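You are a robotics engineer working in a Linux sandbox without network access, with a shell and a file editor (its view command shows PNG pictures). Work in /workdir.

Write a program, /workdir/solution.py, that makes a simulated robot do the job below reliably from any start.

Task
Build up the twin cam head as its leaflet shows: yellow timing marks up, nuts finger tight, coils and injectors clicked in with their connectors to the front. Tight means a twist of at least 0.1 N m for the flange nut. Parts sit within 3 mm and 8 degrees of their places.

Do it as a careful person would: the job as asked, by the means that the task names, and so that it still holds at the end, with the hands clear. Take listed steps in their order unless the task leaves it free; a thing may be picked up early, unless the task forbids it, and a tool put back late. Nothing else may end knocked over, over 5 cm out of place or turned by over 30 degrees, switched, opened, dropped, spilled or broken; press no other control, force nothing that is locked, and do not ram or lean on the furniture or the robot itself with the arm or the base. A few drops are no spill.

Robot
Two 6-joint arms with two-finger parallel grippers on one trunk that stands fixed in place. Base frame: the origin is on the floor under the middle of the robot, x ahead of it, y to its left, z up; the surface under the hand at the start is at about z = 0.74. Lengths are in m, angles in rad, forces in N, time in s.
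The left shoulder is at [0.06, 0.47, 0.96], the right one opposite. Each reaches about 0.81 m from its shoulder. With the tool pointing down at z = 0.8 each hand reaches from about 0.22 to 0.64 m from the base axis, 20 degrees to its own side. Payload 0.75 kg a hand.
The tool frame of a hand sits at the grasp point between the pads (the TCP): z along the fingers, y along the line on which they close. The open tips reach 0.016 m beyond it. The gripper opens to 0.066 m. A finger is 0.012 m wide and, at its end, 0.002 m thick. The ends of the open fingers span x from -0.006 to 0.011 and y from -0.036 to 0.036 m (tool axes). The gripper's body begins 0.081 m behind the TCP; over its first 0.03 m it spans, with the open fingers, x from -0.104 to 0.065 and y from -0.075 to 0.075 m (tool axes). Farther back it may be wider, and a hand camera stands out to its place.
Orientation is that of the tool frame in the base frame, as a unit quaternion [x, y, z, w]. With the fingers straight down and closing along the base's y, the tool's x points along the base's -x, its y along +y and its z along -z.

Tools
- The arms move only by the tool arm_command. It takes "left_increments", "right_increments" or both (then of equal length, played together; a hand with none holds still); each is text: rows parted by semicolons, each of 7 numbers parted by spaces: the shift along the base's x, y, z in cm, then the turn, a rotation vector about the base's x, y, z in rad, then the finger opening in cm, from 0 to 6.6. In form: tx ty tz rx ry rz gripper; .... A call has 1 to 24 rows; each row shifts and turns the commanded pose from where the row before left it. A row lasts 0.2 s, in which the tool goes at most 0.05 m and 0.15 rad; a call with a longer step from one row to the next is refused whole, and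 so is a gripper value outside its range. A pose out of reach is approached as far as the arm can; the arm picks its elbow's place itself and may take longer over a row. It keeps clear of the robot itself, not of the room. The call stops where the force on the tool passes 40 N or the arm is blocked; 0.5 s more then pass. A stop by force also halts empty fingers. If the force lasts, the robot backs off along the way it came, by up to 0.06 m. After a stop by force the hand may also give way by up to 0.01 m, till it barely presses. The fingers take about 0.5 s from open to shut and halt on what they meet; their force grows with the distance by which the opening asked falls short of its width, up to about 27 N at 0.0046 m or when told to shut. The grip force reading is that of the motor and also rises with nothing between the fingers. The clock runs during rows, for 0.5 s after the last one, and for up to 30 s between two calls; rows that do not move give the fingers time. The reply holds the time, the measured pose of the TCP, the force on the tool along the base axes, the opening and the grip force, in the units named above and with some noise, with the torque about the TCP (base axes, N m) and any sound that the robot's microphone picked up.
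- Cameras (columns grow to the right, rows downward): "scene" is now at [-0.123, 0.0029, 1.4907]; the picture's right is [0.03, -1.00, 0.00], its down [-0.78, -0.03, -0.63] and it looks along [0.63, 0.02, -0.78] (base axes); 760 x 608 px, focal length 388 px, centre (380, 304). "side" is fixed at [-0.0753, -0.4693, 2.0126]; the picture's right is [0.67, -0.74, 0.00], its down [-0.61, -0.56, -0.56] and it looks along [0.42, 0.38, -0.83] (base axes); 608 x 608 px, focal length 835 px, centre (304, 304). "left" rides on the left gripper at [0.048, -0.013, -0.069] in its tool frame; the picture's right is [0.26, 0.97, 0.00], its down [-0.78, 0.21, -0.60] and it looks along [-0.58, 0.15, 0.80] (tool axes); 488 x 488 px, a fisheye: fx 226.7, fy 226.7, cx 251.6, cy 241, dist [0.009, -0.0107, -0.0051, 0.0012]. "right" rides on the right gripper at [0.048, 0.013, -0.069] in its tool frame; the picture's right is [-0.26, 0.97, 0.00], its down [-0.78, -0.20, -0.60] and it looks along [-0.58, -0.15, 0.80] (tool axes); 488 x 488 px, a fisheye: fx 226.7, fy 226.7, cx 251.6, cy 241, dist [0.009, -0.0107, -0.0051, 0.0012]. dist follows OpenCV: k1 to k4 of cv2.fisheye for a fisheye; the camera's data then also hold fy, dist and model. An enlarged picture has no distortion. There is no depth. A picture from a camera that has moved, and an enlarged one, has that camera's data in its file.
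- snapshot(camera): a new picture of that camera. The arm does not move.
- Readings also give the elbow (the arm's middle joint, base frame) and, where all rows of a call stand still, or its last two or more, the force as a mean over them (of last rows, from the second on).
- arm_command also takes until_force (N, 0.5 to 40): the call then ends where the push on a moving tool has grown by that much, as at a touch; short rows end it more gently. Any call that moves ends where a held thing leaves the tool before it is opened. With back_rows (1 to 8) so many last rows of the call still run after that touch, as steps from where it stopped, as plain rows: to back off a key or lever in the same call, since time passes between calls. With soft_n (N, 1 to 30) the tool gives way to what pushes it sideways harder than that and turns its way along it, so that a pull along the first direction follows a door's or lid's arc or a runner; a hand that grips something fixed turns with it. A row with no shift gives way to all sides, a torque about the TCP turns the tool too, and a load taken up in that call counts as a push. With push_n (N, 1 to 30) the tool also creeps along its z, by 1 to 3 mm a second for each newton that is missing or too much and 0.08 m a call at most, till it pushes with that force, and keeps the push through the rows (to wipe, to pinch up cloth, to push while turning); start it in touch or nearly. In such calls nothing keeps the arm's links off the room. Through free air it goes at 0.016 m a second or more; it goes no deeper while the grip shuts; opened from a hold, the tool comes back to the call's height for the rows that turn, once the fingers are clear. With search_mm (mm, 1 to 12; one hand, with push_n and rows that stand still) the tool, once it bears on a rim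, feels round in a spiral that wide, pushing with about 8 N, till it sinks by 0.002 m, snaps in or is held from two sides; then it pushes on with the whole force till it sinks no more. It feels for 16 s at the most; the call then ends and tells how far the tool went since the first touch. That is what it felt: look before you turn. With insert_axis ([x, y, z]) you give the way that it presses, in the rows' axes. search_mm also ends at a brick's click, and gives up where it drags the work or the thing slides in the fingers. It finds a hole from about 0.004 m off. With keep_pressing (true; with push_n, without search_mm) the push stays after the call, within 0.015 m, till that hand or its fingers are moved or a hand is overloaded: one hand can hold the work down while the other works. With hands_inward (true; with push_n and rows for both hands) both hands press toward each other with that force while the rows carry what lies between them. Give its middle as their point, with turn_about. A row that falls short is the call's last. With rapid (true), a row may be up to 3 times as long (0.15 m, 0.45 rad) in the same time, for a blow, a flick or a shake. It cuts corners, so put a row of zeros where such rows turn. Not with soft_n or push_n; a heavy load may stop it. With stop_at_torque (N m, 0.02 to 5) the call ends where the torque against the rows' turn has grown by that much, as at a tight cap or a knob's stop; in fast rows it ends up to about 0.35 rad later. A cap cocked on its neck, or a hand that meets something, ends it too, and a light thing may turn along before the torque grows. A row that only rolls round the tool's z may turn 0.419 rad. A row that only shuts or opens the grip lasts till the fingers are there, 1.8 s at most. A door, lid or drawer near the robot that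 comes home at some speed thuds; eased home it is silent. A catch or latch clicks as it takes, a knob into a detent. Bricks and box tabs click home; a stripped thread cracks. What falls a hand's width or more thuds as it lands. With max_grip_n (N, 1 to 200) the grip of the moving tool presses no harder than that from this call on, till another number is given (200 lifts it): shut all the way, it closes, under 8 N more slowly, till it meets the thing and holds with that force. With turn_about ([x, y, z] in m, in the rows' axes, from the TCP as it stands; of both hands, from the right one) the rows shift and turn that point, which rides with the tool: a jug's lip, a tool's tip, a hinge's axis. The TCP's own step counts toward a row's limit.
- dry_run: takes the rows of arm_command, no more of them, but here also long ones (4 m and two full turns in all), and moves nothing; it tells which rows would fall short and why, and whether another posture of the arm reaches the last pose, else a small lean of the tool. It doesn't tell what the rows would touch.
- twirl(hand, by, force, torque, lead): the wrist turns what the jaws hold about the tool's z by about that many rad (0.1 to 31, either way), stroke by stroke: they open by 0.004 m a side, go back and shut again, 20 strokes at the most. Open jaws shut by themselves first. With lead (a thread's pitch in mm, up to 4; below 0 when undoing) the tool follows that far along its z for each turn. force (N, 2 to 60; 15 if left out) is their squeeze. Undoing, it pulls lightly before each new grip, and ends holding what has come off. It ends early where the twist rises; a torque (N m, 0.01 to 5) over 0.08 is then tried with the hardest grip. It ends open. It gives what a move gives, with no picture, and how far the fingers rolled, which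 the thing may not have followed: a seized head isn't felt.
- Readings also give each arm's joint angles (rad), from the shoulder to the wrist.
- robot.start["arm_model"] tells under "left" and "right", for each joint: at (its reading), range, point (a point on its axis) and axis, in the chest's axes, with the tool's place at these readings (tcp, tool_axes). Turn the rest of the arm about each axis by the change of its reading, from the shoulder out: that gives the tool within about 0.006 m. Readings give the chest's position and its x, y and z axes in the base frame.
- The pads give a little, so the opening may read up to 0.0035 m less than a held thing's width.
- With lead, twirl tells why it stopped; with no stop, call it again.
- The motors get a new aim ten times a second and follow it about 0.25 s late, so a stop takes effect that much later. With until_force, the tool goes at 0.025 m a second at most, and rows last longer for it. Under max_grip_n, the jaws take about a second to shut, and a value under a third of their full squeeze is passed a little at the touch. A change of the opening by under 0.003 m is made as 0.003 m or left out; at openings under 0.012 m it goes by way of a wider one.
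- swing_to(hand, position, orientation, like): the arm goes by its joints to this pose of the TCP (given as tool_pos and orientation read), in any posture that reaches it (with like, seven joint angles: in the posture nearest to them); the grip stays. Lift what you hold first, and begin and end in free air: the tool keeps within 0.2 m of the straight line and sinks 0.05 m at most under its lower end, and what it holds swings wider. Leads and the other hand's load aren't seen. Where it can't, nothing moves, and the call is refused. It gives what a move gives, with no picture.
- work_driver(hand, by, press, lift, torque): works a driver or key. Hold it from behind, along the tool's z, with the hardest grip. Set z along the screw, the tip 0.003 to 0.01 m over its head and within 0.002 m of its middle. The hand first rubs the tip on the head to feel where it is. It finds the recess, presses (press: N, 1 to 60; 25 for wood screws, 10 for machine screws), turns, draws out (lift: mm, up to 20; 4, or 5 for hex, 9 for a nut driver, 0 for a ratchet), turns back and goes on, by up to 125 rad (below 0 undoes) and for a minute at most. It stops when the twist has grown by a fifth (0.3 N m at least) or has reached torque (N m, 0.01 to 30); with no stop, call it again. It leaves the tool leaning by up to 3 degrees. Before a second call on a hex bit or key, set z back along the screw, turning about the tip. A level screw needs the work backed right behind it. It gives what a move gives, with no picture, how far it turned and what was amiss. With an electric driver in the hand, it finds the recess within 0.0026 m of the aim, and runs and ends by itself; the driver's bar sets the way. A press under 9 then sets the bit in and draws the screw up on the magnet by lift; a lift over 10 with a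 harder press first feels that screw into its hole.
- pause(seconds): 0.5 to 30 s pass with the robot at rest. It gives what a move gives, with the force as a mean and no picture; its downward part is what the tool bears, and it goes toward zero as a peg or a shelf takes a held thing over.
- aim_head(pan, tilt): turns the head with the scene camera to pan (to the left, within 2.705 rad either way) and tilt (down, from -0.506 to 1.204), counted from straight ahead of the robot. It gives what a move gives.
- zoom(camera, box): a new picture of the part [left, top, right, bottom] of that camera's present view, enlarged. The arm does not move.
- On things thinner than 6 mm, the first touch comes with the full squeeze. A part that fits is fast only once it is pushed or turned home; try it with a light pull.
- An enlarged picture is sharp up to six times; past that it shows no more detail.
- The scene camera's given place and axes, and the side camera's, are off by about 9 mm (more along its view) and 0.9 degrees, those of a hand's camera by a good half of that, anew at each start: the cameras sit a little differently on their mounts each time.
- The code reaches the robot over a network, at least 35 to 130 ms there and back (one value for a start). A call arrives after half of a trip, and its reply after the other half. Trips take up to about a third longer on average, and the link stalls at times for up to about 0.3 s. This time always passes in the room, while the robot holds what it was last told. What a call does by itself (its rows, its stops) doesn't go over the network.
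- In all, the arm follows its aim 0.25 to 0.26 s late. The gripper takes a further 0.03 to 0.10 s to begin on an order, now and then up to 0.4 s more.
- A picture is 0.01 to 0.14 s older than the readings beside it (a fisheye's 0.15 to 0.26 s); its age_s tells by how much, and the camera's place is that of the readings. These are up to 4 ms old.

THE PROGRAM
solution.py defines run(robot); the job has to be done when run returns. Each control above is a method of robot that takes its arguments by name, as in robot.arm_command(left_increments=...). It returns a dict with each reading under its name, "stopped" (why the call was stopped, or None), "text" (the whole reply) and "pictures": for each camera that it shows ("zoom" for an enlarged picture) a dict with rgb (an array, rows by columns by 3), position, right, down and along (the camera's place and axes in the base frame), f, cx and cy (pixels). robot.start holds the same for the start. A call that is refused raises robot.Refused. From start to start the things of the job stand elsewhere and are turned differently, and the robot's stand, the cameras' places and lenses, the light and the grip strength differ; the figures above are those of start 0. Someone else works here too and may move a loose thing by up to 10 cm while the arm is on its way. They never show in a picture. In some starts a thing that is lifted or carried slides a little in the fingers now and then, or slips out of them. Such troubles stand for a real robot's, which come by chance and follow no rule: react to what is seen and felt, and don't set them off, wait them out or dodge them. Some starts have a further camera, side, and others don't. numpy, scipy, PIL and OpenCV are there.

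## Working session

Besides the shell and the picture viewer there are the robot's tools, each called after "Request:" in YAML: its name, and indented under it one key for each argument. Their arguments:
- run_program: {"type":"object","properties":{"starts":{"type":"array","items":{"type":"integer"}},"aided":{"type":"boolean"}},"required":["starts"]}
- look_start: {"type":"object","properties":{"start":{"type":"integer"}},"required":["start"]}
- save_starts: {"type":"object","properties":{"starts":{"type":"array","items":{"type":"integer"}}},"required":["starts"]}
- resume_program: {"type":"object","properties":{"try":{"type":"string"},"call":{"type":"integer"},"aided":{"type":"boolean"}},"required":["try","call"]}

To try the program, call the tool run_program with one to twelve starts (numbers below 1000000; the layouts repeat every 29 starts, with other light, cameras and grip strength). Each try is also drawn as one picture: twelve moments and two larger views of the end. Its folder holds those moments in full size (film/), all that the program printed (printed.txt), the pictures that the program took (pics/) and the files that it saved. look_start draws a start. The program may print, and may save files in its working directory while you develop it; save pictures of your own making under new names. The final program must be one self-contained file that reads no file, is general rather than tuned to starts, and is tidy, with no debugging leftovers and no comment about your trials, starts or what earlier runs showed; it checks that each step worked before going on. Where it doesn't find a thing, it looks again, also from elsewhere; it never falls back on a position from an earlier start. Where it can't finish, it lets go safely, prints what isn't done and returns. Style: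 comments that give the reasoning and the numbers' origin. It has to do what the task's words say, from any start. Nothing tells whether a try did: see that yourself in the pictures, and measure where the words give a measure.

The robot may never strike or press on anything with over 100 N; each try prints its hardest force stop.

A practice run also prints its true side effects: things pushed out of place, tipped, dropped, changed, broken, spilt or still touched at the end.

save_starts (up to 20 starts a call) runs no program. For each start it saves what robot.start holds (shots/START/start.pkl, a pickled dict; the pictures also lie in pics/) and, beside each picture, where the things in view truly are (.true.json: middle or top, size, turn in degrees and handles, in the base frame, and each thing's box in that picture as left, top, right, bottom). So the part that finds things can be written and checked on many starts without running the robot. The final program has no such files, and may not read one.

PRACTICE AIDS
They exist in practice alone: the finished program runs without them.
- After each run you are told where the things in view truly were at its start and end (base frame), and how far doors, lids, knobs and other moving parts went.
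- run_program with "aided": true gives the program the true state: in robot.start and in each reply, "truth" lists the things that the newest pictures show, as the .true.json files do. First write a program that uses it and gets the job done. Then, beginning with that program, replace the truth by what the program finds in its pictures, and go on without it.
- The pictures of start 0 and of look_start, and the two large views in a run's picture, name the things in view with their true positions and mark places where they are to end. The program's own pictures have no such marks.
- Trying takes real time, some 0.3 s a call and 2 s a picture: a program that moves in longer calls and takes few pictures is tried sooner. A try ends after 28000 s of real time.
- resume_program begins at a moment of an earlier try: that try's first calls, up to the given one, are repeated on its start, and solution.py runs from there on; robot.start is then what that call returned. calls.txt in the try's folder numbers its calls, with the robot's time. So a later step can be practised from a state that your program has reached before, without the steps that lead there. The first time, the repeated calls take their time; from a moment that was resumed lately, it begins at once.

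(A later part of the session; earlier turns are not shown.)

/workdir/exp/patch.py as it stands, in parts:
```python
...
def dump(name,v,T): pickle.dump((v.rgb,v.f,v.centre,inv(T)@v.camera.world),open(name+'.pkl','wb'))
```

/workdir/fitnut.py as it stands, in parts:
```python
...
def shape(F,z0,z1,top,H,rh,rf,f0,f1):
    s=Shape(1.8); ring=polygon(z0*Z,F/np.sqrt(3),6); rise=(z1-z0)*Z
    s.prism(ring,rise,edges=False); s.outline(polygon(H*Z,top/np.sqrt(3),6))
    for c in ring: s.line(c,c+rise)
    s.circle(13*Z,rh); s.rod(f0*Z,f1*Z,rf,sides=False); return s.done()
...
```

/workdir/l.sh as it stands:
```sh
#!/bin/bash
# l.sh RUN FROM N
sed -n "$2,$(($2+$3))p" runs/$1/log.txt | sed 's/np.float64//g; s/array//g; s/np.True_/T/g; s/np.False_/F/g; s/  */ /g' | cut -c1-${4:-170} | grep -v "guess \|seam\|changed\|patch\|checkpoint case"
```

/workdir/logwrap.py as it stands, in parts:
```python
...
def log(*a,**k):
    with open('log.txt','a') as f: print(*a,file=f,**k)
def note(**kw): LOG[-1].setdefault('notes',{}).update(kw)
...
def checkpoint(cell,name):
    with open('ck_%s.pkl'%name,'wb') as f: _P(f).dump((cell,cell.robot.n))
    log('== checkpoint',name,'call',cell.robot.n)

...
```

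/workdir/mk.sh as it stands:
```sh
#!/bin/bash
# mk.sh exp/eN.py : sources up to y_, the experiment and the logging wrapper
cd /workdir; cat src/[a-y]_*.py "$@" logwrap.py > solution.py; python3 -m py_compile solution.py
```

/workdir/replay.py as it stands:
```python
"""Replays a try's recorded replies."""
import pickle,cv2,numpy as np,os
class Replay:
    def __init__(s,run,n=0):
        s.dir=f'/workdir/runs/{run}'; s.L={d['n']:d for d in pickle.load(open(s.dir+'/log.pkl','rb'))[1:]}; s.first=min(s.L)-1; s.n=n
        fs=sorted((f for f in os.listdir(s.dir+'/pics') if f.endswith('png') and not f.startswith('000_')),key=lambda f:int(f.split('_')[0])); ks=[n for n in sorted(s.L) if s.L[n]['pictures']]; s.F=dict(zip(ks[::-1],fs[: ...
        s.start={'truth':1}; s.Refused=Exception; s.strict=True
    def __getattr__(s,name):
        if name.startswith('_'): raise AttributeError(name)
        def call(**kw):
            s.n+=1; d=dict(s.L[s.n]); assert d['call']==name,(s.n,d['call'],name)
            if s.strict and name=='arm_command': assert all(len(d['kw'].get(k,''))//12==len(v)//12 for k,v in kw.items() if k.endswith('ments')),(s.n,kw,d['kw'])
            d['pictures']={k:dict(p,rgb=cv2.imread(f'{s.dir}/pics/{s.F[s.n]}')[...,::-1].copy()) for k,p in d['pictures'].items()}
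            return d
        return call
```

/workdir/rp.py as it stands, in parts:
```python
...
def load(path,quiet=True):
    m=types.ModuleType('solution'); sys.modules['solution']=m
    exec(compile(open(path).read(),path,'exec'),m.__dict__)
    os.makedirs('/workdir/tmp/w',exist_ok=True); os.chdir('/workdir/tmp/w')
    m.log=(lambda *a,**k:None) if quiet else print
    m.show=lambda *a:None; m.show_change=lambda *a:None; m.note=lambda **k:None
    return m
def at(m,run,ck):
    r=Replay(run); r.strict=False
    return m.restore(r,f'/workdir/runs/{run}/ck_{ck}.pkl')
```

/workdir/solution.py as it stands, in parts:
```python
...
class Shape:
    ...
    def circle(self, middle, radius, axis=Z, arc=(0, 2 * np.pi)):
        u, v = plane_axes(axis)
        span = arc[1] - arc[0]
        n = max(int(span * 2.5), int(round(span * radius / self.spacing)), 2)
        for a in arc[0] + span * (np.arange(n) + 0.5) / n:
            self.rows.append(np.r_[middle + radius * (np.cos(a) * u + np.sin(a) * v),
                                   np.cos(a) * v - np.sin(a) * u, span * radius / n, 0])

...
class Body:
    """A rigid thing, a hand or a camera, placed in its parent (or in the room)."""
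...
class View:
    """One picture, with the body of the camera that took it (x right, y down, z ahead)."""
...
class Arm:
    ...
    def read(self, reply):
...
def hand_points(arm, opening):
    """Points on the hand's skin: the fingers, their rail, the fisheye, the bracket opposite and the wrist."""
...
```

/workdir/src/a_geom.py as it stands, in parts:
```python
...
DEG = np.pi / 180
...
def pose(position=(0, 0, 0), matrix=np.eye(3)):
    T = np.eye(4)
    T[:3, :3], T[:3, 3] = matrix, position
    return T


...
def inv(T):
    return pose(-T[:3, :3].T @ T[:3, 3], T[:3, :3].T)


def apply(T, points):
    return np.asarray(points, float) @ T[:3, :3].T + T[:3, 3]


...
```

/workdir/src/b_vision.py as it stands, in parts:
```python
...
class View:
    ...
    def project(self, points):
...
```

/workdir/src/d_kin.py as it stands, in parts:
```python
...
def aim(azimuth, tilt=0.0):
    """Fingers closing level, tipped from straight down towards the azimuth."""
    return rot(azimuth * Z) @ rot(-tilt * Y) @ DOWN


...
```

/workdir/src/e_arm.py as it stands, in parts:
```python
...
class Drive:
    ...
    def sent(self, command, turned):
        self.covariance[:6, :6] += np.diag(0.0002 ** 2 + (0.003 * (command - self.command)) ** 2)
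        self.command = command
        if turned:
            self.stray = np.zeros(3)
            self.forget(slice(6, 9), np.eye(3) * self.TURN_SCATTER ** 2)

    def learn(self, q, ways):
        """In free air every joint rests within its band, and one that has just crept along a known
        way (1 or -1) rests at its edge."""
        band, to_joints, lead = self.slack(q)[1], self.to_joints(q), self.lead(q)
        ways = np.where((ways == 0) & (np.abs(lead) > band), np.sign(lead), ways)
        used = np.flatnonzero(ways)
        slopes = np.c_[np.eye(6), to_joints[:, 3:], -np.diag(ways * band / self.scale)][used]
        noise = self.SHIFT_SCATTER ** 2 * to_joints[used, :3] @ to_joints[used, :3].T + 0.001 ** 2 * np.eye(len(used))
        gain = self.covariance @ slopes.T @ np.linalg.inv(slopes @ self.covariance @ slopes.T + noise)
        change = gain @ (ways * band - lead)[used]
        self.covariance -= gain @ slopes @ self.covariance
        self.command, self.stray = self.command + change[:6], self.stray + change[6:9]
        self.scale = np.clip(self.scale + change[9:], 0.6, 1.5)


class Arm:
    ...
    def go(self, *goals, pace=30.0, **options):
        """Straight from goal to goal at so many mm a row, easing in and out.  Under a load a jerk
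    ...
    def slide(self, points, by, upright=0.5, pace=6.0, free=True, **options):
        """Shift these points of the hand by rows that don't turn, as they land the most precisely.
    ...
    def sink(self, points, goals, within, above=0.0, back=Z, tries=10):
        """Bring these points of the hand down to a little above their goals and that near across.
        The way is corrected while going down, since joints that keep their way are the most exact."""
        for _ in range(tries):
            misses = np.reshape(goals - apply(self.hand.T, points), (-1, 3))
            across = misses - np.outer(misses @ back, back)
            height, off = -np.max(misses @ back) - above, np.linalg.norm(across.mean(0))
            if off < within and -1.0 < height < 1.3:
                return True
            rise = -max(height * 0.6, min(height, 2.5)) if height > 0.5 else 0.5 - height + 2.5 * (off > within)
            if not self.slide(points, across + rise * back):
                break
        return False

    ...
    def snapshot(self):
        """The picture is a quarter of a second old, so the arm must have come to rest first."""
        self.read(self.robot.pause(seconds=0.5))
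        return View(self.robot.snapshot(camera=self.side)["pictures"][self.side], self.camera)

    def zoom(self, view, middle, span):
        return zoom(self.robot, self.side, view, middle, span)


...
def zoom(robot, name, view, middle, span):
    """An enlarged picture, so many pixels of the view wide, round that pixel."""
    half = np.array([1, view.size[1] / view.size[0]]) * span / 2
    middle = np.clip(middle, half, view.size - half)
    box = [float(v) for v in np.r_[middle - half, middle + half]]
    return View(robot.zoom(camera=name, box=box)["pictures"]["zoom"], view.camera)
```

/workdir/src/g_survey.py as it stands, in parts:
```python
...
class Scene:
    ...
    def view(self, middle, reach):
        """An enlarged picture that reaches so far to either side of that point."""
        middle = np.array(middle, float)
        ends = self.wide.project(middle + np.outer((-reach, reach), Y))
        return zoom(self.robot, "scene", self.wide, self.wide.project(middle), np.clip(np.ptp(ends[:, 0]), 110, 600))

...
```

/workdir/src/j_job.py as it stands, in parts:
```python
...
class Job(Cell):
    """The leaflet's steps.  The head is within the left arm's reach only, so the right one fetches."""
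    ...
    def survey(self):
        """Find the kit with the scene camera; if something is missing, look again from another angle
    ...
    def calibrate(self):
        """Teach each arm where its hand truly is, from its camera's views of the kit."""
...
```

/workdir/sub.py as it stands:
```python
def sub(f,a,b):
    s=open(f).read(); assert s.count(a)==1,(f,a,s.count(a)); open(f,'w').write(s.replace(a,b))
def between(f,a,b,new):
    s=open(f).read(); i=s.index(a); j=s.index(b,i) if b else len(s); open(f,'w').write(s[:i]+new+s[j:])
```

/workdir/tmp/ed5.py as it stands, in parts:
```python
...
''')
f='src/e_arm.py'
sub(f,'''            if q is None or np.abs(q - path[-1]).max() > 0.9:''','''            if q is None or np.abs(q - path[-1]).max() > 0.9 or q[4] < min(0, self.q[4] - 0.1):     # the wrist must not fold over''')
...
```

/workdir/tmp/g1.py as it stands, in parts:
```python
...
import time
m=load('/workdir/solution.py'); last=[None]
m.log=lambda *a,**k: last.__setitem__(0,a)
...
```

```bash
cd /workdir && ./l.sh 058_start62 1 200
```

```text
===== fit_tappet [ 45. -62. 71.] attempt 0 t 100.4 call 67
 [site78] trials 0.63 0.62 0.62 0.37 0.36 0.21 0.26 0.23
 [v001] site [585.22 317.64 754. ] 43 -> 0.76 [592.22 304.06 760.56] lean 92
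 FOUND tappet 0.76 True [592.22 304.06 760.56] z [-0.09 -1. -0.03] ('v002', ([591., 299., 761.]), [(([591., 299., 761.]), 91, 173.0), (([525., 325., 755.]), 0, -90.0)])
 grasp tappet left merit 0.70 tool [ 0.64 0. -0.77] [ 3.06 0. 17.57]
 grasp tappet left merit -0.17 tool [ 0.64 0. -0.77] [ 3.06 0. 17.57]
 grasp tappet right merit -1.03 tool [ 0. 0. -1.] [ 0. 0. 12.]
 righting tappet left 90 344 22 merit 0.80 tool [ 0.08 0.03 -1. ] closing [0.09 1. 0.03] at [ 0.03 0.01 12.35] lean 92
 [v003] look tappet marks 0.79 part 0.62 0.69 [ 0.72 -1.12 -1.01 2.61 1.02 -0.01] hand [ 0.11 0.04 -0.01 0.03 0.01 0.06]
 at [ 2.23 -3.09 8.71 -1.28 -2.31 -0.27]
TROUBLE the fingers do not get to the tappet ('v004', ([592., 300., 759.]), [(([591., 299., 761.]), 91, 173.0), (([525., 325., 755.]), 0, -90.0)])
===== fit_tappet [ 45. -62. 71.] attempt 1 t 156.3 call 95
 [site107] trials 0.64 0.64 0.33 0.26 0.33 0.33 0.23 0.25
 [v005] site [585.22 317.64 754. ] 43 -> 0.74 [592.16 304.09 760.66] lean 92
 FOUND tappet 0.74 True [592.16 304.09 760.66] z [-0.09 -1. -0.03] ('v006', ([591., 299., 761.]), [(([591., 299., 761.]), 91, 173.0), (([525., 325., 755.]), 0, -90.0)])
 grasp tappet left merit 0.71 tool [ 0.64 0. -0.77] [ 3.06 0. 17.57]
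 grasp tappet left merit -0.40 tool [ 0.64 0. -0.77] [ 3.06 0. 17.57]
 grasp tappet right merit -1.02 tool [ 0. 0. -1.] [ 0. 0. 12.]
 righting tappet left 93 348 22 merit 0.76 tool [ 0.18 0.02 -0.98] closing [0.09 1. 0.03] at [ 0.03 0.01 12.35] lean 92
 [v007] look tappet marks 0.8 part 0.59 0.65 [ 0.56 -0.61 -0.8 2.48 0.96 0.11] hand [ 0.08 0.02 0. 0.01 -0.02 0.03]
 at [ 0.36 -3.13 5.65 -0.44 -1.54 -1.75]
TROUBLE the fingers do not get to the tappet ('v008', ([592., 300., 759.]), [(([591., 299., 761.]), 91, 173.0), (([525., 325., 755.]), 0, -90.0)])
===== fit_tappet [ 45. -62. 71.] attempt 2 t 213.1 call 124
 [site136] trials 0.63 0.65 0.33 0.28 0.24 0.35 0.25 0.34
 [v009] site [585.22 317.64 754. ] 43 -> 0.78 [592.14 304.08 760.71] lean 92
 FOUND tappet 0.78 True [592.14 304.08 760.71] z [-0.09 -1. -0.03] ('v010', ([591., 299., 761.]), [(([591., 299., 761.]), 91, 173.0), (([525., 325., 755.]), 0, -90.0)])
 grasp tappet left merit 0.71 tool [ 0.64 0. -0.77] [ 3.06 0. 17.57]
 grasp tappet left merit -0.16 tool [ 0.64 0. -0.77] [ 3.06 0. 17.57]
 grasp tappet right merit -1.03 tool [ 0. 0. -1.] [ 0. 0. 12.]
 righting tappet left 104 348 22 merit 0.80 tool [ 0.09 0.02 -1. ] closing [0.09 1. 0.03] at [ 0.03 0.01 12.35] lean 92
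 [v011] look tappet marks 0.82 part 0.62 0.73 [ 0.83 -1.14 -0.86 2.2 0.9 -0. ] hand [ 0.1 0.02 0.02 0.02 -0. 0.05]
 at [ 0.99 -3.87 8.38 -0.94 -1.42 -0.55]
TROUBLE the fingers do not get to the tappet ('v012', ([592., 300., 759.]), [(([591., 299., 761.]), 91, 173.0), (([525., 325., 755.]), 0, -90.0)])
===== fit_tappet [ 45. -62. 71.] attempt 3 t 271.7 call 153
 [site165] trials 0.63 0.66 0.64 0.36 0.26 0.20 0.35 0.62
 [v013] site [585.22 318.15 754. ] 43 -> 0.76 [592.17 304.09 760.66] lean 92
 FOUND tappet 0.76 True [592.17 304.09 760.66] z [-0.09 -1. -0.03] ('v014', ([591., 299., 761.]), [(([591., 299., 761.]), 91, 173.0), (([525., 325., 755.]), 0, -90.0)])
 grasp tappet left merit 0.71 tool [ 0.64 0. -0.77] [ 3.06 0. 17.57]
 grasp tappet left merit -0.38 tool [ 0.64 0. -0.77] [ 3.06 0. 17.57]
 grasp tappet right merit -1.02 tool [ 0. 0. -1.] [ 0. 0. 12.]
 righting tappet left 112 348 20 merit 0.56 tool [ 0.33 -0.51 -0.8 ] closing [ 0.9 -0.09 0.43] at [ 0.43 -0.75 12.5 ] lean 92
 [v015] look tappet marks 0.74 part 0.71 0.73 [ 0.46 -0.54 -0.55 -3.08 -2.24 0.8 ] hand [ 0.04 0.11 0.12 -0.14 0.1 -0.16]
 at [-0.68 -0.91 0.94 -0.39 0.08 0.41]
 grip 26.5 [-0.94 -0.54 0.74 -0.2 0.34 0.52] 30.6
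 lifted [-6.69 -0.13 18.55 -0.24 0.69 0.61] [ 6.2 -0.6 -5.1] t 324.9 call 179
 put down tappet 102 [378.28 336.11 753.66] lean 90 tool [ 0.47 0.16 -0.87]
 [v016] look tappet marks 0.68 part 0.78 0.77 [ 0.28 -0.63 0.66 -1.68 0.38 -0. ] hand [ 0.25 0.18 -0.32 -0.14 0.02 -0.12]
 lower [-0.66 -2.74 -0.09 -0.09 -0.59 0.66] 1.4
 lower [-0.47 -3.97 -1.38 -0.6 -2.05 0.28] 11.3
 lower [-0.37 -4.01 -1.62 -0.56 -2.12 0.24] 12.5
 [site202] trials 0.62 0.57 0.25 0.20 0.30 0.26 0.31 0.38
 [v017] site [393.77 335.04 754. ] 26 -> 0.70 [390.02 334.42 754.2 ] lean 91
 FOUND tappet 0.70 True [390.02 334.42 754.2 ] z [ 0.96 0.29 -0.02] ('v018', ([389., 330., 754.]), [(([389., 330., 754.]), 90, -72.0), (([525., 325., 755.]), 0, -90.0)])
 grasp tappet left merit -0.31 tool [ 0.64 0. -0.77] [ 3.06 0. 17.57]
 grasp tappet right merit -1.08 tool [ 0. 0. -1.] [ 0. 0. 12.]
 righting tappet left 15 336 114 merit 0.64 tool [-0.42 -0.16 -0.89] closing [-0.29 0.96 -0.03] at [-0. -3.13 10.47] lean 91
 [v019] look tappet marks 0.7 part 0.78 0.81 [ 0.05 -0.06 0.2 1.21 0.98 -0. ] hand [-0.01 0.04 -0.02 -0.01 -0.01 -0.01]
 at [ 1. 0.25 -0.21 -0.21 -0.54 0.42]
 grip 26.5 [ 1. 0.36 -0.22 -0.24 -0.54 0.38] 31.2
 lifted [-3.86 1.54 20.54 -0. 0.19 0.4 ] [ 3.8 -1.6 -4.3] t 397.1 call 214
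 put down tappet 20 [390.77 342. 741.62] lean 10 tool [-0.29 -0.76 -0.58]
 [v020] look tappet marks 0.7 part 0.63 0.65 [ 0.33 -1.6 0.43 -1.68 -0.46 -0. ] hand [-0.02 0.11 -0.13 0.16 -0.07 -0.06]
 lower [-4.95 -1.17 2.39 0.46 -1.24 -0.1 ] 1.2
 lower [-5.39 -1.09 0.57 0.31 -1.39 -0.25] 6.6
 lower [-5.44 -1.14 0.52 -0.03 -1.67 -0.03] 7.8
 [site238] trials 0.84 0.84 0.85 0.33 0.31 0.48 0.29 0.32
 [v021] site [383.44 340.05 754. ] 28 -> 0.85 [383.85 339.72 752.38] lean 1
 FOUND tappet 0.85 False [383.85 339.72 751.65] z [0. 0. 1.] ('v022', ([383., 335., 752.]), [(([383., 336., 752.]), 0, -175.0), (([525., 325., 755.]), 0, -90.0)])
 grasp tappet left merit 0.66 tool [ 0.64 0. -0.77] [ 3.06 0. 17.57]
 grasp tappet left merit 0.90 tool [ 0.17 0. -0.98] [ 1.58 0. 15.28]
 [v023] look tappet marks 0.68 part 0.81 0.84 [ 0.23 0.93 0.21 -0.09 -0.34 -0. ] hand [ 0.19 -0.3 -0.97 0.25 -0.35 -0.02]
 at [-0. 0.18 -0.15 0.16 0.03 0.31]
 grip 26.5 [ 0.49 -0.28 -0.23 -0.05 -0.16 0.37] 30.9
 lifted [-1.37 -0.31 22.83 -0.01 0.04 0.09] [ 4.7 -0.5 -5.7] t 456.3 call 250
 [v024] look tappet marks 0.73 part 0.55 0.59 [-0.38 -0.05 0.54 0.1 0.57 0. ] hand [-0.01 0.09 -0.04 0.01 -0.05 0.06]
 go miss [-1.05 1.4 -3.41 0.19 0.14 0.16]
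 poised [ 2.11 -0.81 8.53]
 down [ 1.64 -0.93 -0.07] 0.1
 down [ 1.71 -0.86 -0.13] 1.6
 ENTER False [ 1.5 -0.72 -0.13 0.41 0.86 0.2 ] call 268
 [v025] look tappet marks 0.72 part 0.51 0.56 [-0.04 -0. 0. -0.01 -0.04 -0. ] hand [-0.03 0.07 -0.04 0.02 -0.03 0.01]
 go miss [-0.03 1.3 -1.06 0.34 0.17 0.08]
 poised [0.41 0.55 3.54]
 down [ 0.12 -0.75 0.06] -0.9
 down [-0.4 -0.06 -4.57] 1.1
 down [-0.02 -0.43 -5.92] 1.9
 down [ 0.08 -0.23 -8. ] 1.8
 down [ 0.24 -0.27 -8.23] 4.5
 press [ -0.55 0.38 -12.25] 3.3
 ENTER True [ -0.76 0.52 -12.25 -0.02 -0.58 -0. ] call 289
 [v026] look tappet marks 0.78 part 0.82 0.72 [-0.03 -0.08 -0.02 0.12 -0.38 0. ] hand [ 0.16 -0.12 -0.15 -0.03 -0.02 0.01]
 SEATED? tappet [-0.08 -0.03 -0.02 -0.19 -0.35 0. ]
== checkpoint s00 call 295
```

```bash
cd /workdir && cat > tmp/sl.py <<'E'
import pickle,sys,numpy as np
np.set_printoptions(precision=1,suppress=True,linewidth=200)
L=pickle.load(open(f'runs/{sys.argv[1]}/log.pkl','rb')); a,b=int(sys.argv[2]),int(sys.argv[3]); side=sys.argv[4] if len(sys.argv)>4 else 'left'
for d in L:
    if a<=d['n']<=b:
        inc=d['kw'].get(side+'_increments'); s=''
        if inc:
            R=np.array([[float(v) for v in r.split()] for r in inc.split(';')]); s='%d rows %s %s'%(len(R),R[:,:3].sum(0)*10,R[:,3:6].sum(0)*57.3)
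        n=d.get('notes',{}).get('slide')
        print(d['n'],d['call'][:5],s,np.array(d[side+'_tool_pos'])*1000,np.array(d[side+'_force']),d.get('stopped') or '', *(['want',n[0],'exp',n[1],'got',n[2]] if n else []))
E
python3 tmp/sl.py 058_start62 80 95; python3 tmp/sl.py 058_start62 253 270
```

```text
253 pause  [634.7  64.5 870.5] [ 2.1 -1.2  2.7] Traceback (most recent call last):
  File "/workdir/tmp/sl.py", line 10, in <module>
    print(d['n'],d['call'][:5],s,np.array(d[side+'_tool_pos'])*1000,np.array(d[side+'_force']),d.get('stopped') or '', *(['want',n[0],'exp',n[1],'got',n[2]] if n else []))
                                          ~^^^^^^^^^^^^^^^^^^
KeyError: 'left_tool_pos'
Traceback (most recent call last):
  File "/workdir/tmp/sl.py", line 10, in <module>
    print(d['n'],d['call'][:5],s,np.array(d[side+'_tool_pos'])*1000,np.array(d[side+'_force']),d.get('stopped') or '', *(['want',n[0],'exp',n[1],'got',n[2]] if n else []))
                                          ~^^^^^^^^^^^^^^^^^^
KeyError: 'left_tool_pos'
```

```bash
cd /workdir && sed -i "s/    if a<=d\['n'\]<=b:/    if a<=d['n']<=b and side+'_tool_pos' in d:/" tmp/sl.py; python3 tmp/sl.py 058_start62 80 95; python3 tmp/sl.py 058_start62 253 270
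```

```text
81 arm_c 17 rows [  43.4 -101.4  -58.1] [20.6 36.2 49.7] [594.7 296.7 804.3] [0.6 0.7 2.9] 
82 pause  [594.7 296.7 804.3] [ 1.1 -0.2  2.5] 
85 arm_c 6 rows [  4.4  -2.3 -11. ] [ 2.3 -1.1  0.5] [594.8 296.2 789.7] [-7.7  2.9  1.4] 
86 arm_c 4 rows [ -4.2   3.3 -10.8] [0. 0. 0.] [594.6 296.1 784.7] [4.3 0.5 8.1]  want [-0.9  1.5 -8.4] exp [-1.1  0.7 -8.4] got [ 0.1 -0.2 -5.1]
87 arm_c 3 rows [-0.6  5.2 -5.9] [0. 0. 0.] [595.4 295.7 784.7] [ 0.7 -1.3 12.4]  want [-0.9  1.9 -5.3] exp [-1.   1.8 -5.4] got [ 1.1 -0.5 -0.1]
88 arm_c 4 rows [0.7 1.1 2.5] [0. 0. 0.] [595.2 295.7 784.7] [ 2.9 -1.3  9.7]  want [-2.   2.4 -5.3] exp [-2.2  2.5 -5.4] got [-0.3  0.  -0. ]
89 arm_c 4 rows [-0.6  1.1  0.1] [0. 0. 0.] [595.6 295.4 784.6] [ 6.6 -3.8  8.3]  want [-1.7  2.3 -5.3] exp [-1.9  2.5 -5.2] got [ 0.5 -0.4 -0.1]
90 arm_c 4 rows [-0.8  0.7 -1.3] [0. 0. 0.] [595.6 295.4 784.6] [10.2 -5.9  8.4]  want [-2.2  2.7 -5.2] exp [-2.5  2.6 -5. ] got [ 0.1 -0.1 -0. ]
91 arm_c 4 rows [-0.5  0.5 -1.5] [0. 0. 0.] [595.6 295.3 784.6] [ 9.1 -4.9  7.8]  want [-2.4  2.8 -5.2] exp [-2.4  2.8 -5.3] got [-0.  -0.1  0. ]
92 arm_c 4 rows [-0.2  0.6 -0.1] [0. 0. 0.] [595.5 295.4 784.5] [ 8.6 -4.3  8.5]  want [-2.3  2.9 -5.2] exp [-2.5  3.  -5.4] got [-0.1  0.1 -0.1]
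93 arm_c 3 rows [0. 0. 0.] [0. 0. 0.] [595.5 295.4 784.5] [ 7.1 -4.1  9.8] 
94 arm_c 8 rows [  3.6 -12.4  39.5] [-0.9 -1.6 -0.7] [590.1 298.  797.4] [ 4.7 -0.4 -4.9] 
253 pause  [634.7  64.5 870.5] [ 2.1 -1.2  2.7] 
256 arm_c 5 rows [ 5.5  7.7 -5.6] [-0.3 -0.   0.7] [636.2  66.9 862.8] [ 0.8 -2.3  2.8] 
257 arm_c 3 rows [-0.9 -1.2 -3.2] [0. 0. 0.] [635.9  67.2 859.7] [-2.9  2.   1.7]  want [ 0.8 -1.3 -2.9] exp [ 0.3  0.1 -2.8] got [-0.3  0.3 -3.1]
258 arm_c 3 rows [  1.  -10.7   8.4] [0. 0. 0.] [638.9  61.  863.6] [-12.9   9.3  -0.7]  want [ 1.1 -1.6 -1.7] exp [ 1.1 -1.3 -1.8] got [ 2.8 -5.9  3.9]
259 arm_c 3 rows [-3.   2.1  8.2] [0. 0. 0.] [636.2  62.9 856.7] [10.6 -6.3 -2.5]  want [-1.7  4.3 -3.3] exp [-3.5  2.3 -3.8] got [-3.3  2.2 -6.9]
260 arm_c 3 rows [5.4 8.6 2.4] [0. 0. 0.] [637.6  67.1 856.3] [ 6.7 -4.5 -3.1]  want [1.6 2.1 4.4] exp [1.4 2.1 4.8] got [ 1.3  4.1 -0.4]
261 arm_c 3 rows [-1.9 -9.8 -7. ] [0. 0. 0.] [638.9  61.3 865.5] [-12.1   7.7   1.4]  want [ 0.3 -2.   4.8] exp [ 1.  -2.2  3.8] got [ 1.9 -6.   9.2]
262 arm_c 4 rows [2.6 9.5 8.6] [0. 0. 0.] [639.2  66.5 861. ] [12.4 -8.6 -2.9]  want [-1.6  4.  -4.5] exp [-2.   4.1 -4.3] got [-0.3  5.4 -4.5]
263 arm_c 3 rows [-5.1 -7.2 -2.4] [0. 0. 0.] [635.7  64.3 856.4] [ 8.9 -5.3 -3.8]  want [-1.3 -1.4 -2.5] exp [-1.6 -1.2 -2.2] got [-3.5 -2.1 -4.7]
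264 arm_c 3 rows [ 7.2  5.6 -2. ] [0. 0. 0.] [639.5  66.  862.9] [-8.1  5.1 -1.3]  want [2.2 0.7 4.7] exp [2.  0.8 4.7] got [4.1 1.4 6.5]
265 arm_c 3 rows [-7.1 -5.5  2.9] [0. 0. 0.] [635.6  64.2 856.6] [14.7 -8.1 -1.2]  want [-1.9 -0.7 -2.9] exp [-2.2 -0.6 -3.1] got [-4.1 -1.5 -6.3]
266 arm_c 3 rows [ 7.   5.3 -3.7] [0. 0. 0.] [639.5  64.5 864.8] [-10.    5.6  -1.4]  want [2.2 0.8 4.5] exp [2.2 0.7 4.5] got [ 4.3 -0.   8.2]
267 arm_c 5 rows [-1.4  0.4 -6.9] [0. 0. 0.] [639.2  64.4 856.2] [ 8.9 -6.7  0.1]  want [ -1.3   0.5 -12. ] exp [ -1.1   0.2 -12.5] got [-0.5 -0.1 -8.6]
268 arm_c 3 rows [-0.9  0.4 -1.8] [0. 0. 0.] [639.2  64.6 856.1] [10.  -6.6  1.6]  want [-1.   0.6 -4. ] exp [-0.8  0.9 -3.9] got [ 0.1  0.1 -0.1]
269 arm_c 8 rows [-2.2 -0.9 23.3] [-1.1 -1.5 -0.2] [637.1  66.6 866.2] [12.  -7.2 -2.4] 
270 pause  [637.1  66.6 866.2] [11.3 -6.9 -3.1] 
```

```bash
cd /workdir && cat rp.py; ls runs/058_start62 | head -50; cat > tmp/sc.py <<'E'
import sys,glob,os; sys.path.insert(0,'/workdir')
from rp import *
import numpy as np
m=load('/workdir/solution.py')
for run in sys.argv[1:]:
  for f in sorted(glob.glob(f'/workdir/runs/{run}/ck_*.pkl'),key=os.path.getmtime):
    ck=os.path.basename(f)[3:-4]
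    try: c=at(m,run,ck)
    except Exception as e: print(ck,repr(e)); continue
    d=c.left.drive; print(ck,d.scale,np.sqrt(np.diag(d.covariance))[9:].round(3))
E
python3 tmp/sc.py 058_start62
```

```text
"""load(sol) -> namespace ; at(ns,run,ck) -> cell on a Replay"""
import sys,os,types,pickle,numpy as np
sys.path.insert(0,'/workdir')
from replay import Replay
def load(path,quiet=True):
    m=types.ModuleType('solution'); sys.modules['solution']=m
    exec(compile(open(path).read(),path,'exec'),m.__dict__)
    os.makedirs('/workdir/tmp/w',exist_ok=True); os.chdir('/workdir/tmp/w')
    m.log=(lambda *a,**k:None) if quiet else print
    m.show=lambda *a:None; m.show_change=lambda *a:None; m.note=lambda **k:None
    return m
def at(m,run,ck):
    r=Replay(run); r.strict=False
    return m.restore(r,f'/workdir/runs/{run}/ck_{ck}.pkl')
calls.txt
ck_case127.pkl
ck_case156.pkl
ck_case193.pkl
ck_case229.pkl
ck_case69.pkl
ck_case98.pkl
ck_s00.pkl
film
film.png
log.pkl
log.txt
pics
printed.txt
site107.pkl
site136.pkl
site165.pkl
site202.pkl
site238.pkl
site78.pkl
solution.py
v001_find_tappet.jpg
v002_trouble.jpg
v003_tappet.jpg
v004_trouble.jpg
v005_find_tappet.jpg
v006_trouble.jpg
v007_tappet.jpg
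v008_trouble.jpg
v009_find_tappet.jpg
v010_trouble.jpg
v011_tappet.jpg
v012_trouble.jpg
v013_find_tappet.jpg
v014_trouble.jpg
v015_tappet.jpg
v016_tappet.jpg
v017_find_tappet.jpg
v018_trouble.jpg
v019_tappet.jpg
v020_tappet.jpg
v021_find_tappet.jpg
v022_trouble.jpg
v023_tappet.jpg
v024_tappet.jpg
v025_tappet.jpg
v026_tappet.jpg
v027_end.jpg
case69 [1.01 1.   0.93 1.15 1.07 1.06] [0.19 0.05 0.08 0.18 0.17 0.08]
case98 [1.47 0.71 1.5  0.78 1.13 0.89] [0.09 0.03 0.05 0.14 0.15 0.06]
case127 [1.5  0.74 1.5  0.76 1.02 0.69] [0.07 0.02 0.04 0.13 0.14 0.05]
case156 [1.5  0.75 1.5  0.87 1.1  0.65] [0.06 0.02 0.04 0.11 0.13 0.04]
case193 [1.5  0.79 1.5  0.86 1.14 0.64] [0.05 0.02 0.04 0.11 0.12 0.04]
case229 [1.47 0.8  1.45 0.86 0.99 0.64] [0.05 0.02 0.04 0.1  0.11 0.04]
s00 [1.22 0.85 1.19 0.95 0.89 0.79] [0.04 0.01 0.03 0.09 0.08 0.04]
```

```bash
cd /workdir && cat > tmp/ed7.py <<'E'
import sys; sys.path.insert(0,'/workdir')
from sub import *
f='src/e_arm.py'
sub(f,'''        gain = self.covariance @ slopes.T @ np.linalg.inv(slopes @ self.covariance @ slopes.T + noise)
        change = gain @ (ways * band - lead)[used]
''','''        miss, weight = (ways * band - lead)[used], np.linalg.inv(slopes @ self.covariance @ slopes.T + noise)
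        note(surprise=(miss @ weight @ miss, len(used)))
        if miss @ weight @ miss > 40:       # either something bears on the arm or the command is off; the next move will tell
            self.covariance[used, used] += miss ** 2
            return
        gain = self.covariance @ slopes.T @ weight
        change = gain @ miss
''')
sub(f,'''        self.covariance[:6, :6] += np.diag(0.0002 ** 2 + (0.003 * (command - self.command)) ** 2)
''','''        self.covariance += np.diag(np.r_[0.0002 ** 2 + (0.003 * (command - self.command)) ** 2, np.zeros(3), np.full(6, 0.004 ** 2)])
''')
sub(f,'''        for _ in range(tries):
            misses = np.reshape(goals''','''        blocked, expected = 0, np.inf
        for _ in range(tries):
            misses = np.reshape(goals''')
sub(f,'''            if not self.slide(points, across + rise * back):
                break
''','''            blocked, expected = (blocked + 1) * (height > expected + 2), height + rise
            if blocked > 1 or not self.slide(points, across + rise * back):
                break
''')
E
python3 tmp/ed7.py; cat > exp/e22.py <<'E'
def experiment(robot):
    c=Job(robot); c.survey(); c.calibrate(); checkpoint(c,'cal'); arm=c.left; out=[]
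    for p,az,tilt,op in (((400,120,860),-90,0,38),((420,100,880),-90,50,38),((420,100,880),-90,50,66),((450,60,900),-60,85,38),((450,250,900),0,60,38),((450,250,900),0,60,0)):
        arm.opening=op
        try: arm.go(pose(p,aim(az*DEG,tilt*DEG)))
        except Trouble as t: log(t); continue
        robot.pause(seconds=0.5)
        v=c.scene.view(apply(arm.hand.T,-100*Z),150)
        out.append(dict(rgb=v.rgb,f=v.f,c=v.centre,cam=v.camera.world,hand=arm.hand.T,op=arm.width,lens=arm.camera.T))
    arm.opening=38; arm.go(pose((400,60,900),aim(-60*DEG,0))); r=c.right; r.opening=66
    for az in (-90,-45,0,20):
        arm.go(pose((400,60,900),aim(az*DEG,0)))
        r.go(pose((330,-130,930),aim(65*DEG,70*DEG)))
        w=r.snapshot(); v=r.zoom(w,w.project(apply(arm.hand.T,-100*Z)),260)
        out.append(dict(rgb=v.rgb,f=v.f,c=v.centre,cam=v.camera.world,hand=arm.hand.T,op=arm.width,lens=arm.camera.T))
    pickle.dump(out,open('hand.pkl','wb'))
E
./mk.sh exp/base.py exp/e22.py; rm -rf runs/056_*/pics runs/057_*/pics; df -h . | tail -1
```

```text
/dev/vda        252G   46G   36G  57% /
```

Request:
run_program:
  starts: [60]
  aided: true

```text
start 60: the program ran to its end; ended at 109 s after 74 calls; force stops 0; side effects: none; picture: runs/059_start60/film.png
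truly, at the start (base frame, m): bucket tappet middle [0.525, 0.325, 0.755], turned -90.0 degrees; bucket tappet middle [0.525, 0.377, 0.755], turned -90.0 degrees; bucket tappet middle [0.525, 0.429, 0.755], turned -90.0 degrees; bucket tappet middle [0.525, 0.481, 0.755], turned -90.0 degrees; bucket tappet middle [0.581, 0.325, 0.755], turned -90.0 degrees; bucket tappet middle [0.581, 0.377, 0.755], turned -90.0 degrees; bucket tappet middle [0.581, 0.429, 0.755], turned -90.0 degrees; bucket tappet middle [0.581, 0.481, 0.755], turned -90.0 degrees; blue banded camshaft middle [0.619, -0.18, 0.773], turned -90.0 degrees; red banded camshaft middle [0.683, -0.18, 0.773], turned -90.0 degrees; bearing bridge middle [0.434, -0.126, 0.749], turned 26.0 degrees; bearing bridge middle [0.553, -0.13, 0.749], turned 7.0 degrees; flange nut middle [0.509, -0.202, 0.746], turned -104.0 degrees; flange nut middle [0.456, -0.238, 0.746], turned -116.0 degrees; flange nut middle [0.411, -0.247, 0.746], turned -116.0 degrees; flange nut middle [0.391, -0.3, 0.746], turned -60.0 degrees
truly, at the end (base frame, m): bucket tappet middle [0.525, 0.325, 0.755], turned -90.0 degrees; bucket tappet middle [0.525, 0.377, 0.755], turned -90.0 degrees; bucket tappet middle [0.525, 0.429, 0.755], turned -90.0 degrees; bucket tappet middle [0.525, 0.481, 0.755], turned -90.0 degrees; bucket tappet middle [0.581, 0.325, 0.755], turned -90.0 degrees; bucket tappet middle [0.581, 0.377, 0.755], turned -90.0 degrees; bucket tappet middle [0.581, 0.429, 0.755], turned -90.0 degrees; bucket tappet middle [0.581, 0.481, 0.755], turned -90.0 degrees; blue banded camshaft middle [0.619, -0.18, 0.773], turned -90.0 degrees; red banded camshaft middle [0.683, -0.18, 0.773], turned -90.0 degrees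; bearing bridge middle [0.434, -0.126, 0.749], turned 26.0 degrees; bearing bridge middle [0.553, -0.13, 0.749], turned 7.0 degrees; flange nut middle [0.509, -0.202, 0.746], turned -104.0 degrees; flange nut middle [0.456, -0.238, 0.746], turned -116.0 degrees; flange nut middle [0.411, -0.247, 0.746], turned -116.0 degrees; flange nut middle [0.391, -0.3, 0.746], turned -60.0 degrees
```

```bash
cd /workdir && cat runs/059_start60/log.txt | cut -c1-120 | head -40; cat > tmp/h1.py <<'E'
import sys,pickle; sys.path.insert(0,'/workdir')
from rp import *
import cv2
m=load('/workdir/solution.py'); O=pickle.load(open('/workdir/runs/059_start60/hand.pkl','rb')); ims=[]
class A: pass
for k in map(int,sys.argv[1:]):
    o=O[k]
    v=m.View(dict(rgb=o['rgb'],f=o['f'],cx=o['c'][0],cy=o['c'][1]),m.Body('c',o['cam'])); a=A(); a.camera=m.Body('l',o['lens'])
    im=((o['rgb']/255.)**0.6*255).astype(np.uint8); s=800/im.shape[0]; im=cv2.resize(im,None,fx=s,fy=s,interpolation=cv2.INTER_CUBIC)
    for p in v.project(m.apply(o['hand'],m.hand_points(a,o['op']))): cv2.circle(im,tuple(np.round(p*s).astype(int)),1,(255,0,255),-1)
    ims.append(im)
cv2.imwrite('/workdir/tmp/a.jpg',np.hstack(ims)[...,::-1]); print(len(O))
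E
python3 tmp/h1.py 1 2
```

```text
level head 0.84 [607.89 131.72 740.     0.    -0.     0.52]
level tray 0.85 [563.32 408.75 740.    -0.    -0.     0.43]
level stand 0.85 [667.52 409.69 740.     0.    -0.     0.51]
level cradle 0.86 [ 666.21 -179.08  740.      0.      0.      0.46]
found bridge [ 552.64 -130.49  740.      0.     -0.    -83.21]
found bridge [ 433.51 -126.35  740.      0.     -0.    -63.83]
found nut [ 455.28 -238.43  740.      0.     -0.    -27.02]
found nut [ 390.1  -299.73  740.      0.     -0.    -30.92]
found nut [ 508.5  -202.22  740.      0.     -0.    -15.16]
found nut [ 409.94 -246.66  740.      0.     -0.    -17.55]
band 142.80362 214.68236
band 242.59671 108.85149
   seam [839.  234.1] [ 79.  234.1] 1000.8 1000.8 [760 608]
sight 0.73 [15.86  1.32  1.09  7.65 -2.67 -1.83]
sight 0.77 [-3.92 -3.15 -2.08 -0.45  0.86 -0.94]
sight 0.78 [-0.19 -0.81  0.54  0.27 -0.02  0.17]
sight 0.71 [17.12  8.55  2.3  -0.18 -0.34  1.67]
sight 0.83 [ 0.15 -0.57  1.5  -0.04  0.07 -0.04]
sight 0.79 [-0.87 -0.04 -0.39 -0.22 -0.04  0.05]
== checkpoint cal call 41
the left arm does not reach [450. 250. 900.]
the left arm does not reach [450. 250. 900.]
8
```

View /workdir/tmp/a.jpg

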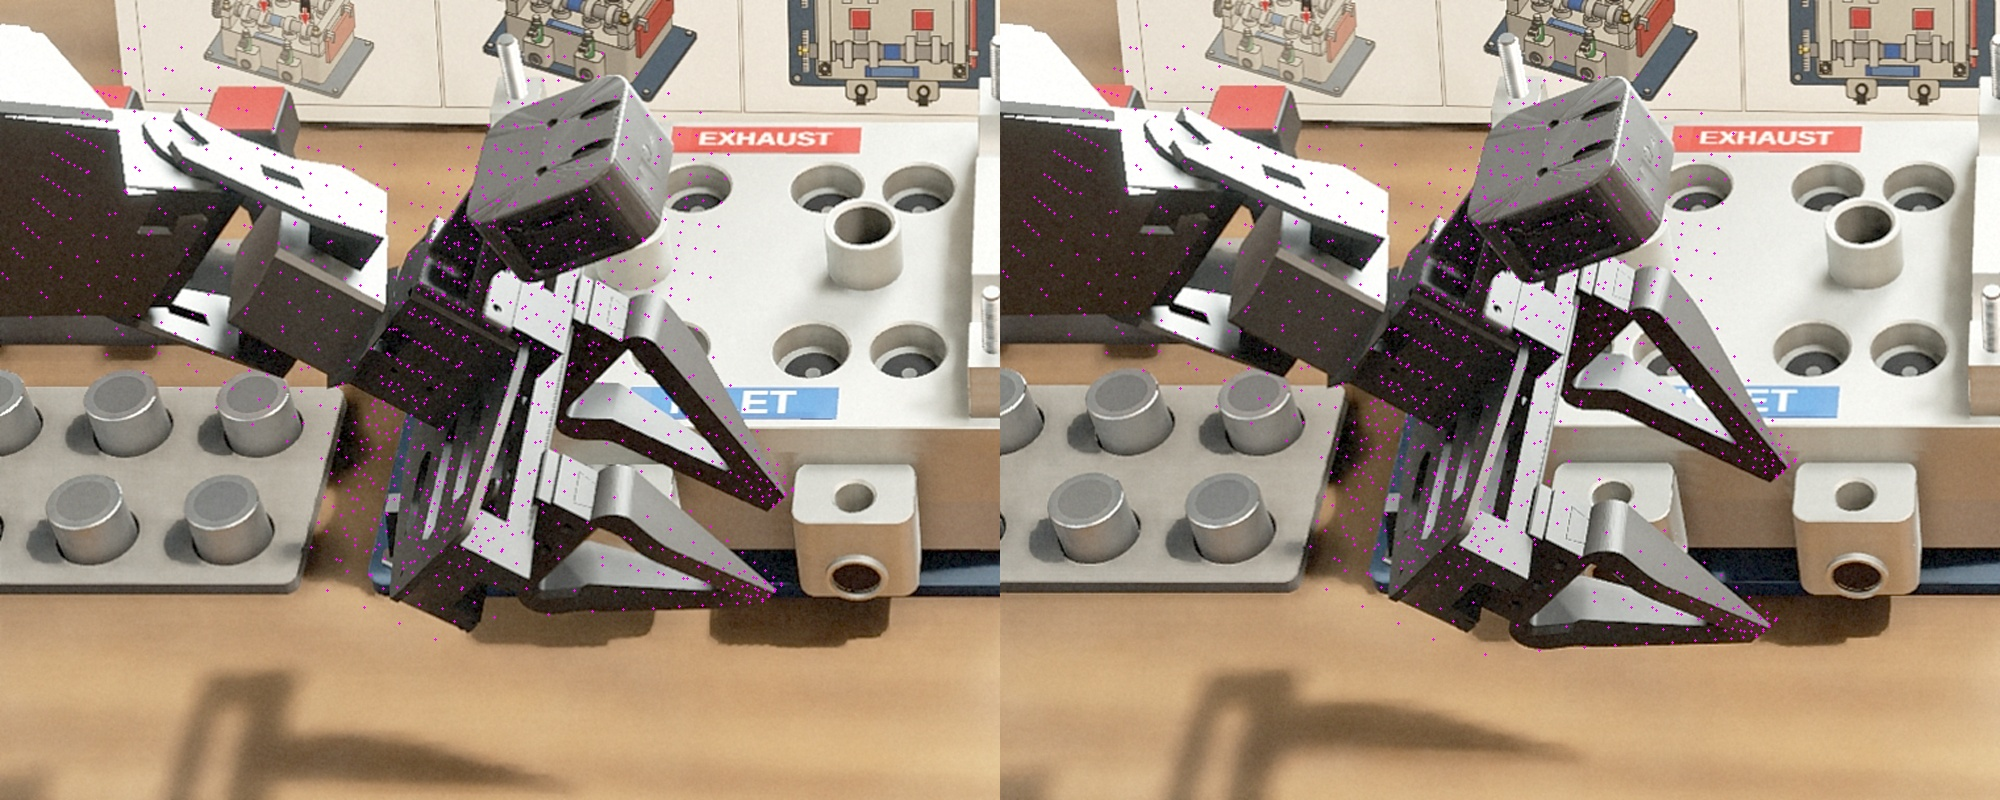

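```bash
cd /workdir && cat > tmp/h1.py <<'E'
import sys,pickle,itertools; sys.path.insert(0,'/workdir')
from rp import *
import cv2
m=load('/workdir/solution.py'); O=pickle.load(open('/workdir/runs/059_start60/hand.pkl','rb')); ims=[]
exec(open('/workdir/tmp/hb.py').read())
for k in map(int,sys.argv[1:]):
    o=O[k]
    v=m.View(dict(rgb=o['rgb'],f=o['f'],cx=o['c'][0],cy=o['c'][1]),m.Body('c',o['cam']))
    im=((o['rgb']/255.)**0.55*255).astype(np.uint8); s=900/im.shape[0]; im=cv2.resize(im,None,fx=s,fy=s,interpolation=cv2.INTER_CUBIC)
    def line(a,b,c):
        p,q=[tuple(np.round((v.project(m.apply(o['hand'],np.array(x,float)))+.5)*s).astype(int)) for x in (a,b)]; cv2.line(im,p,q,c,1,cv2.LINE_AA)
    for (xs,ys,zs),c in zip(boxes(o['op'],o['lens'][1,3]),itertools.cycle([(255,0,255),(0,255,0),(0,255,255),(255,255,0),(255,0,0),(0,0,255)])):
        C=list(itertools.product(xs,ys,zs))
        for a,b in itertools.combinations(C,2):
            if sum(x!=y for x,y in zip(a,b))==1: line(a,b,c)
    for a,b in lines(o['op']): line(a,b,(255,128,0))
    ims.append(im); print(k,o['op'],m.apply(m.inv(o['hand']),o['cam'][:3,3]).round(),o['lens'][:3,3].round())
cv2.imwrite('/workdir/tmp/a.jpg',np.hstack(ims)[...,::-1])
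E
cat > tmp/hb.py <<'E'
def boxes(op,lens): return [((-45, 22), (-75, 75), (-130, -96)),((-110, -45), (-30, 30), (-150, -96)),((30, 54), (lens - 14, lens + 14), (-96, -78)),((22, 60), (lens - 20, lens + 20), (-125, -96)),((-36, 24), (-30, 30), (-240, -130))]
def lines(op):
    for s in (-1,1):
        for fx in (lambda b:5.2+0.193*b,lambda b:-5.2-0.339*b):
            for fy in (lambda b:0.094*b,lambda b:0.8+0.488*b):
                yield [(fx(b),s*(op/2+fy(b)),-b) for b in (0,80)]
E
python3 tmp/h1.py 5 6
```

```text
5 38.0 [-108. -284.  -11.] [ 42. -12. -83.]
6 38.0 [ 125. -277.  -13.] [ 42. -12. -83.]
```

View /workdir/tmp/a.jpg

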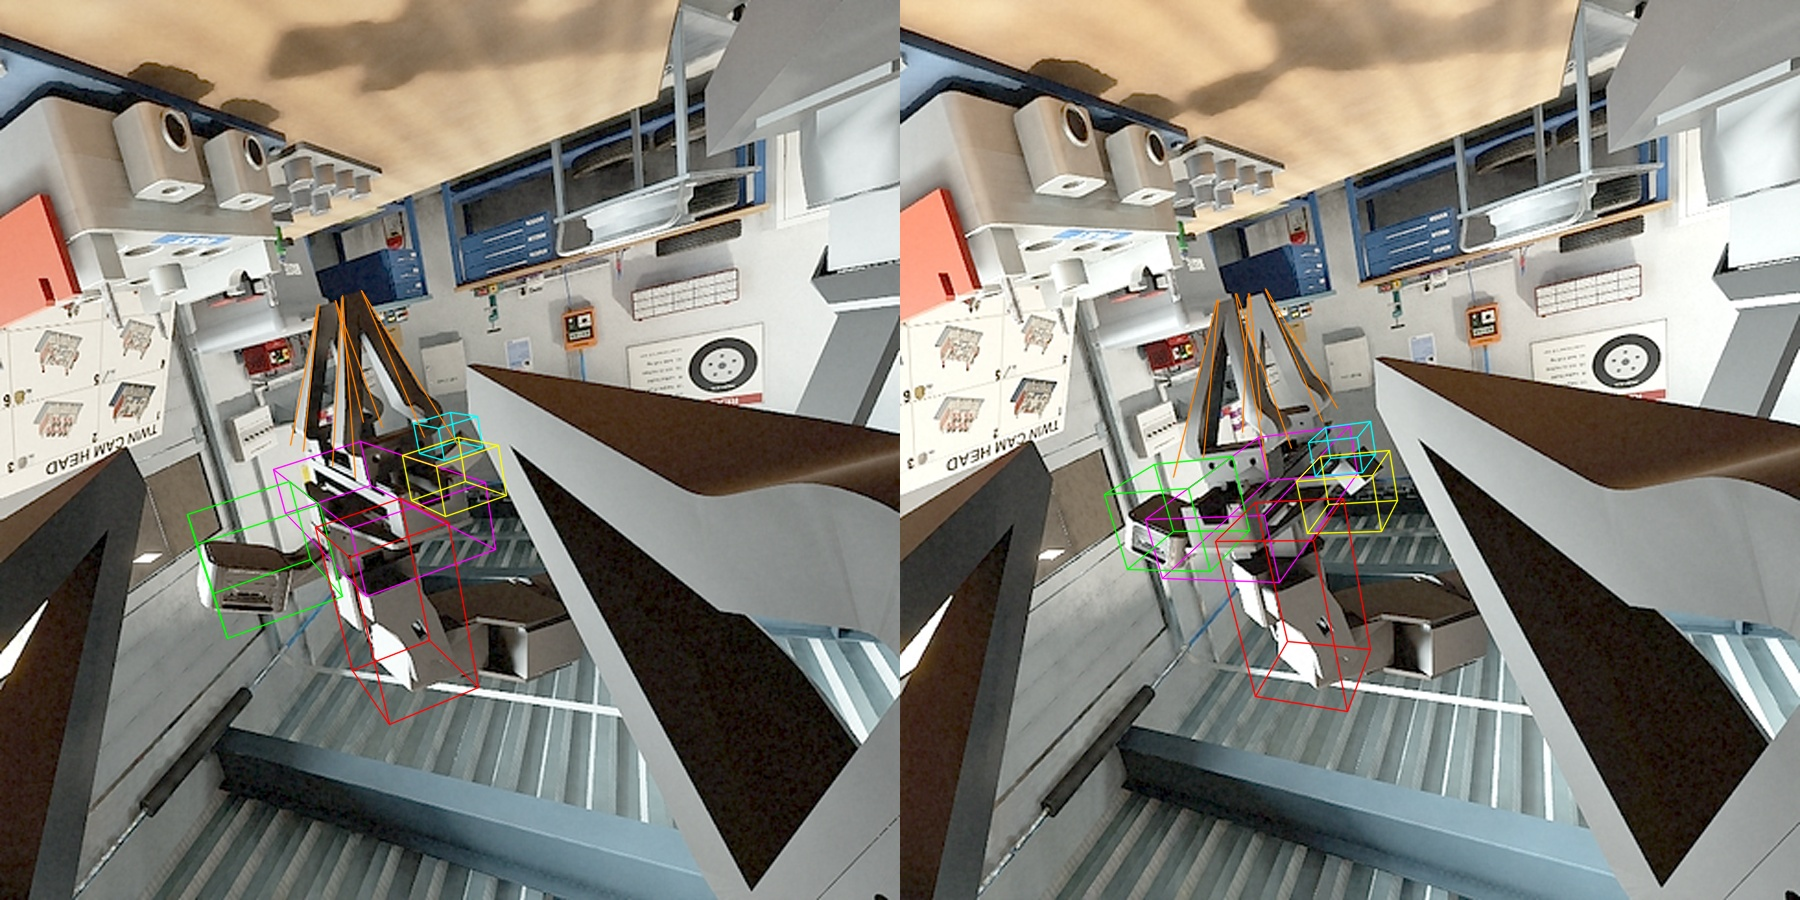

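```bash
cd /workdir && python3 tmp/h1.py 0 3
```

```text
0 39.0 [-117. -523. -651.] [ 42. -12. -83.]
3 38.0 [-591. -523. -284.] [ 42. -12. -83.]
```

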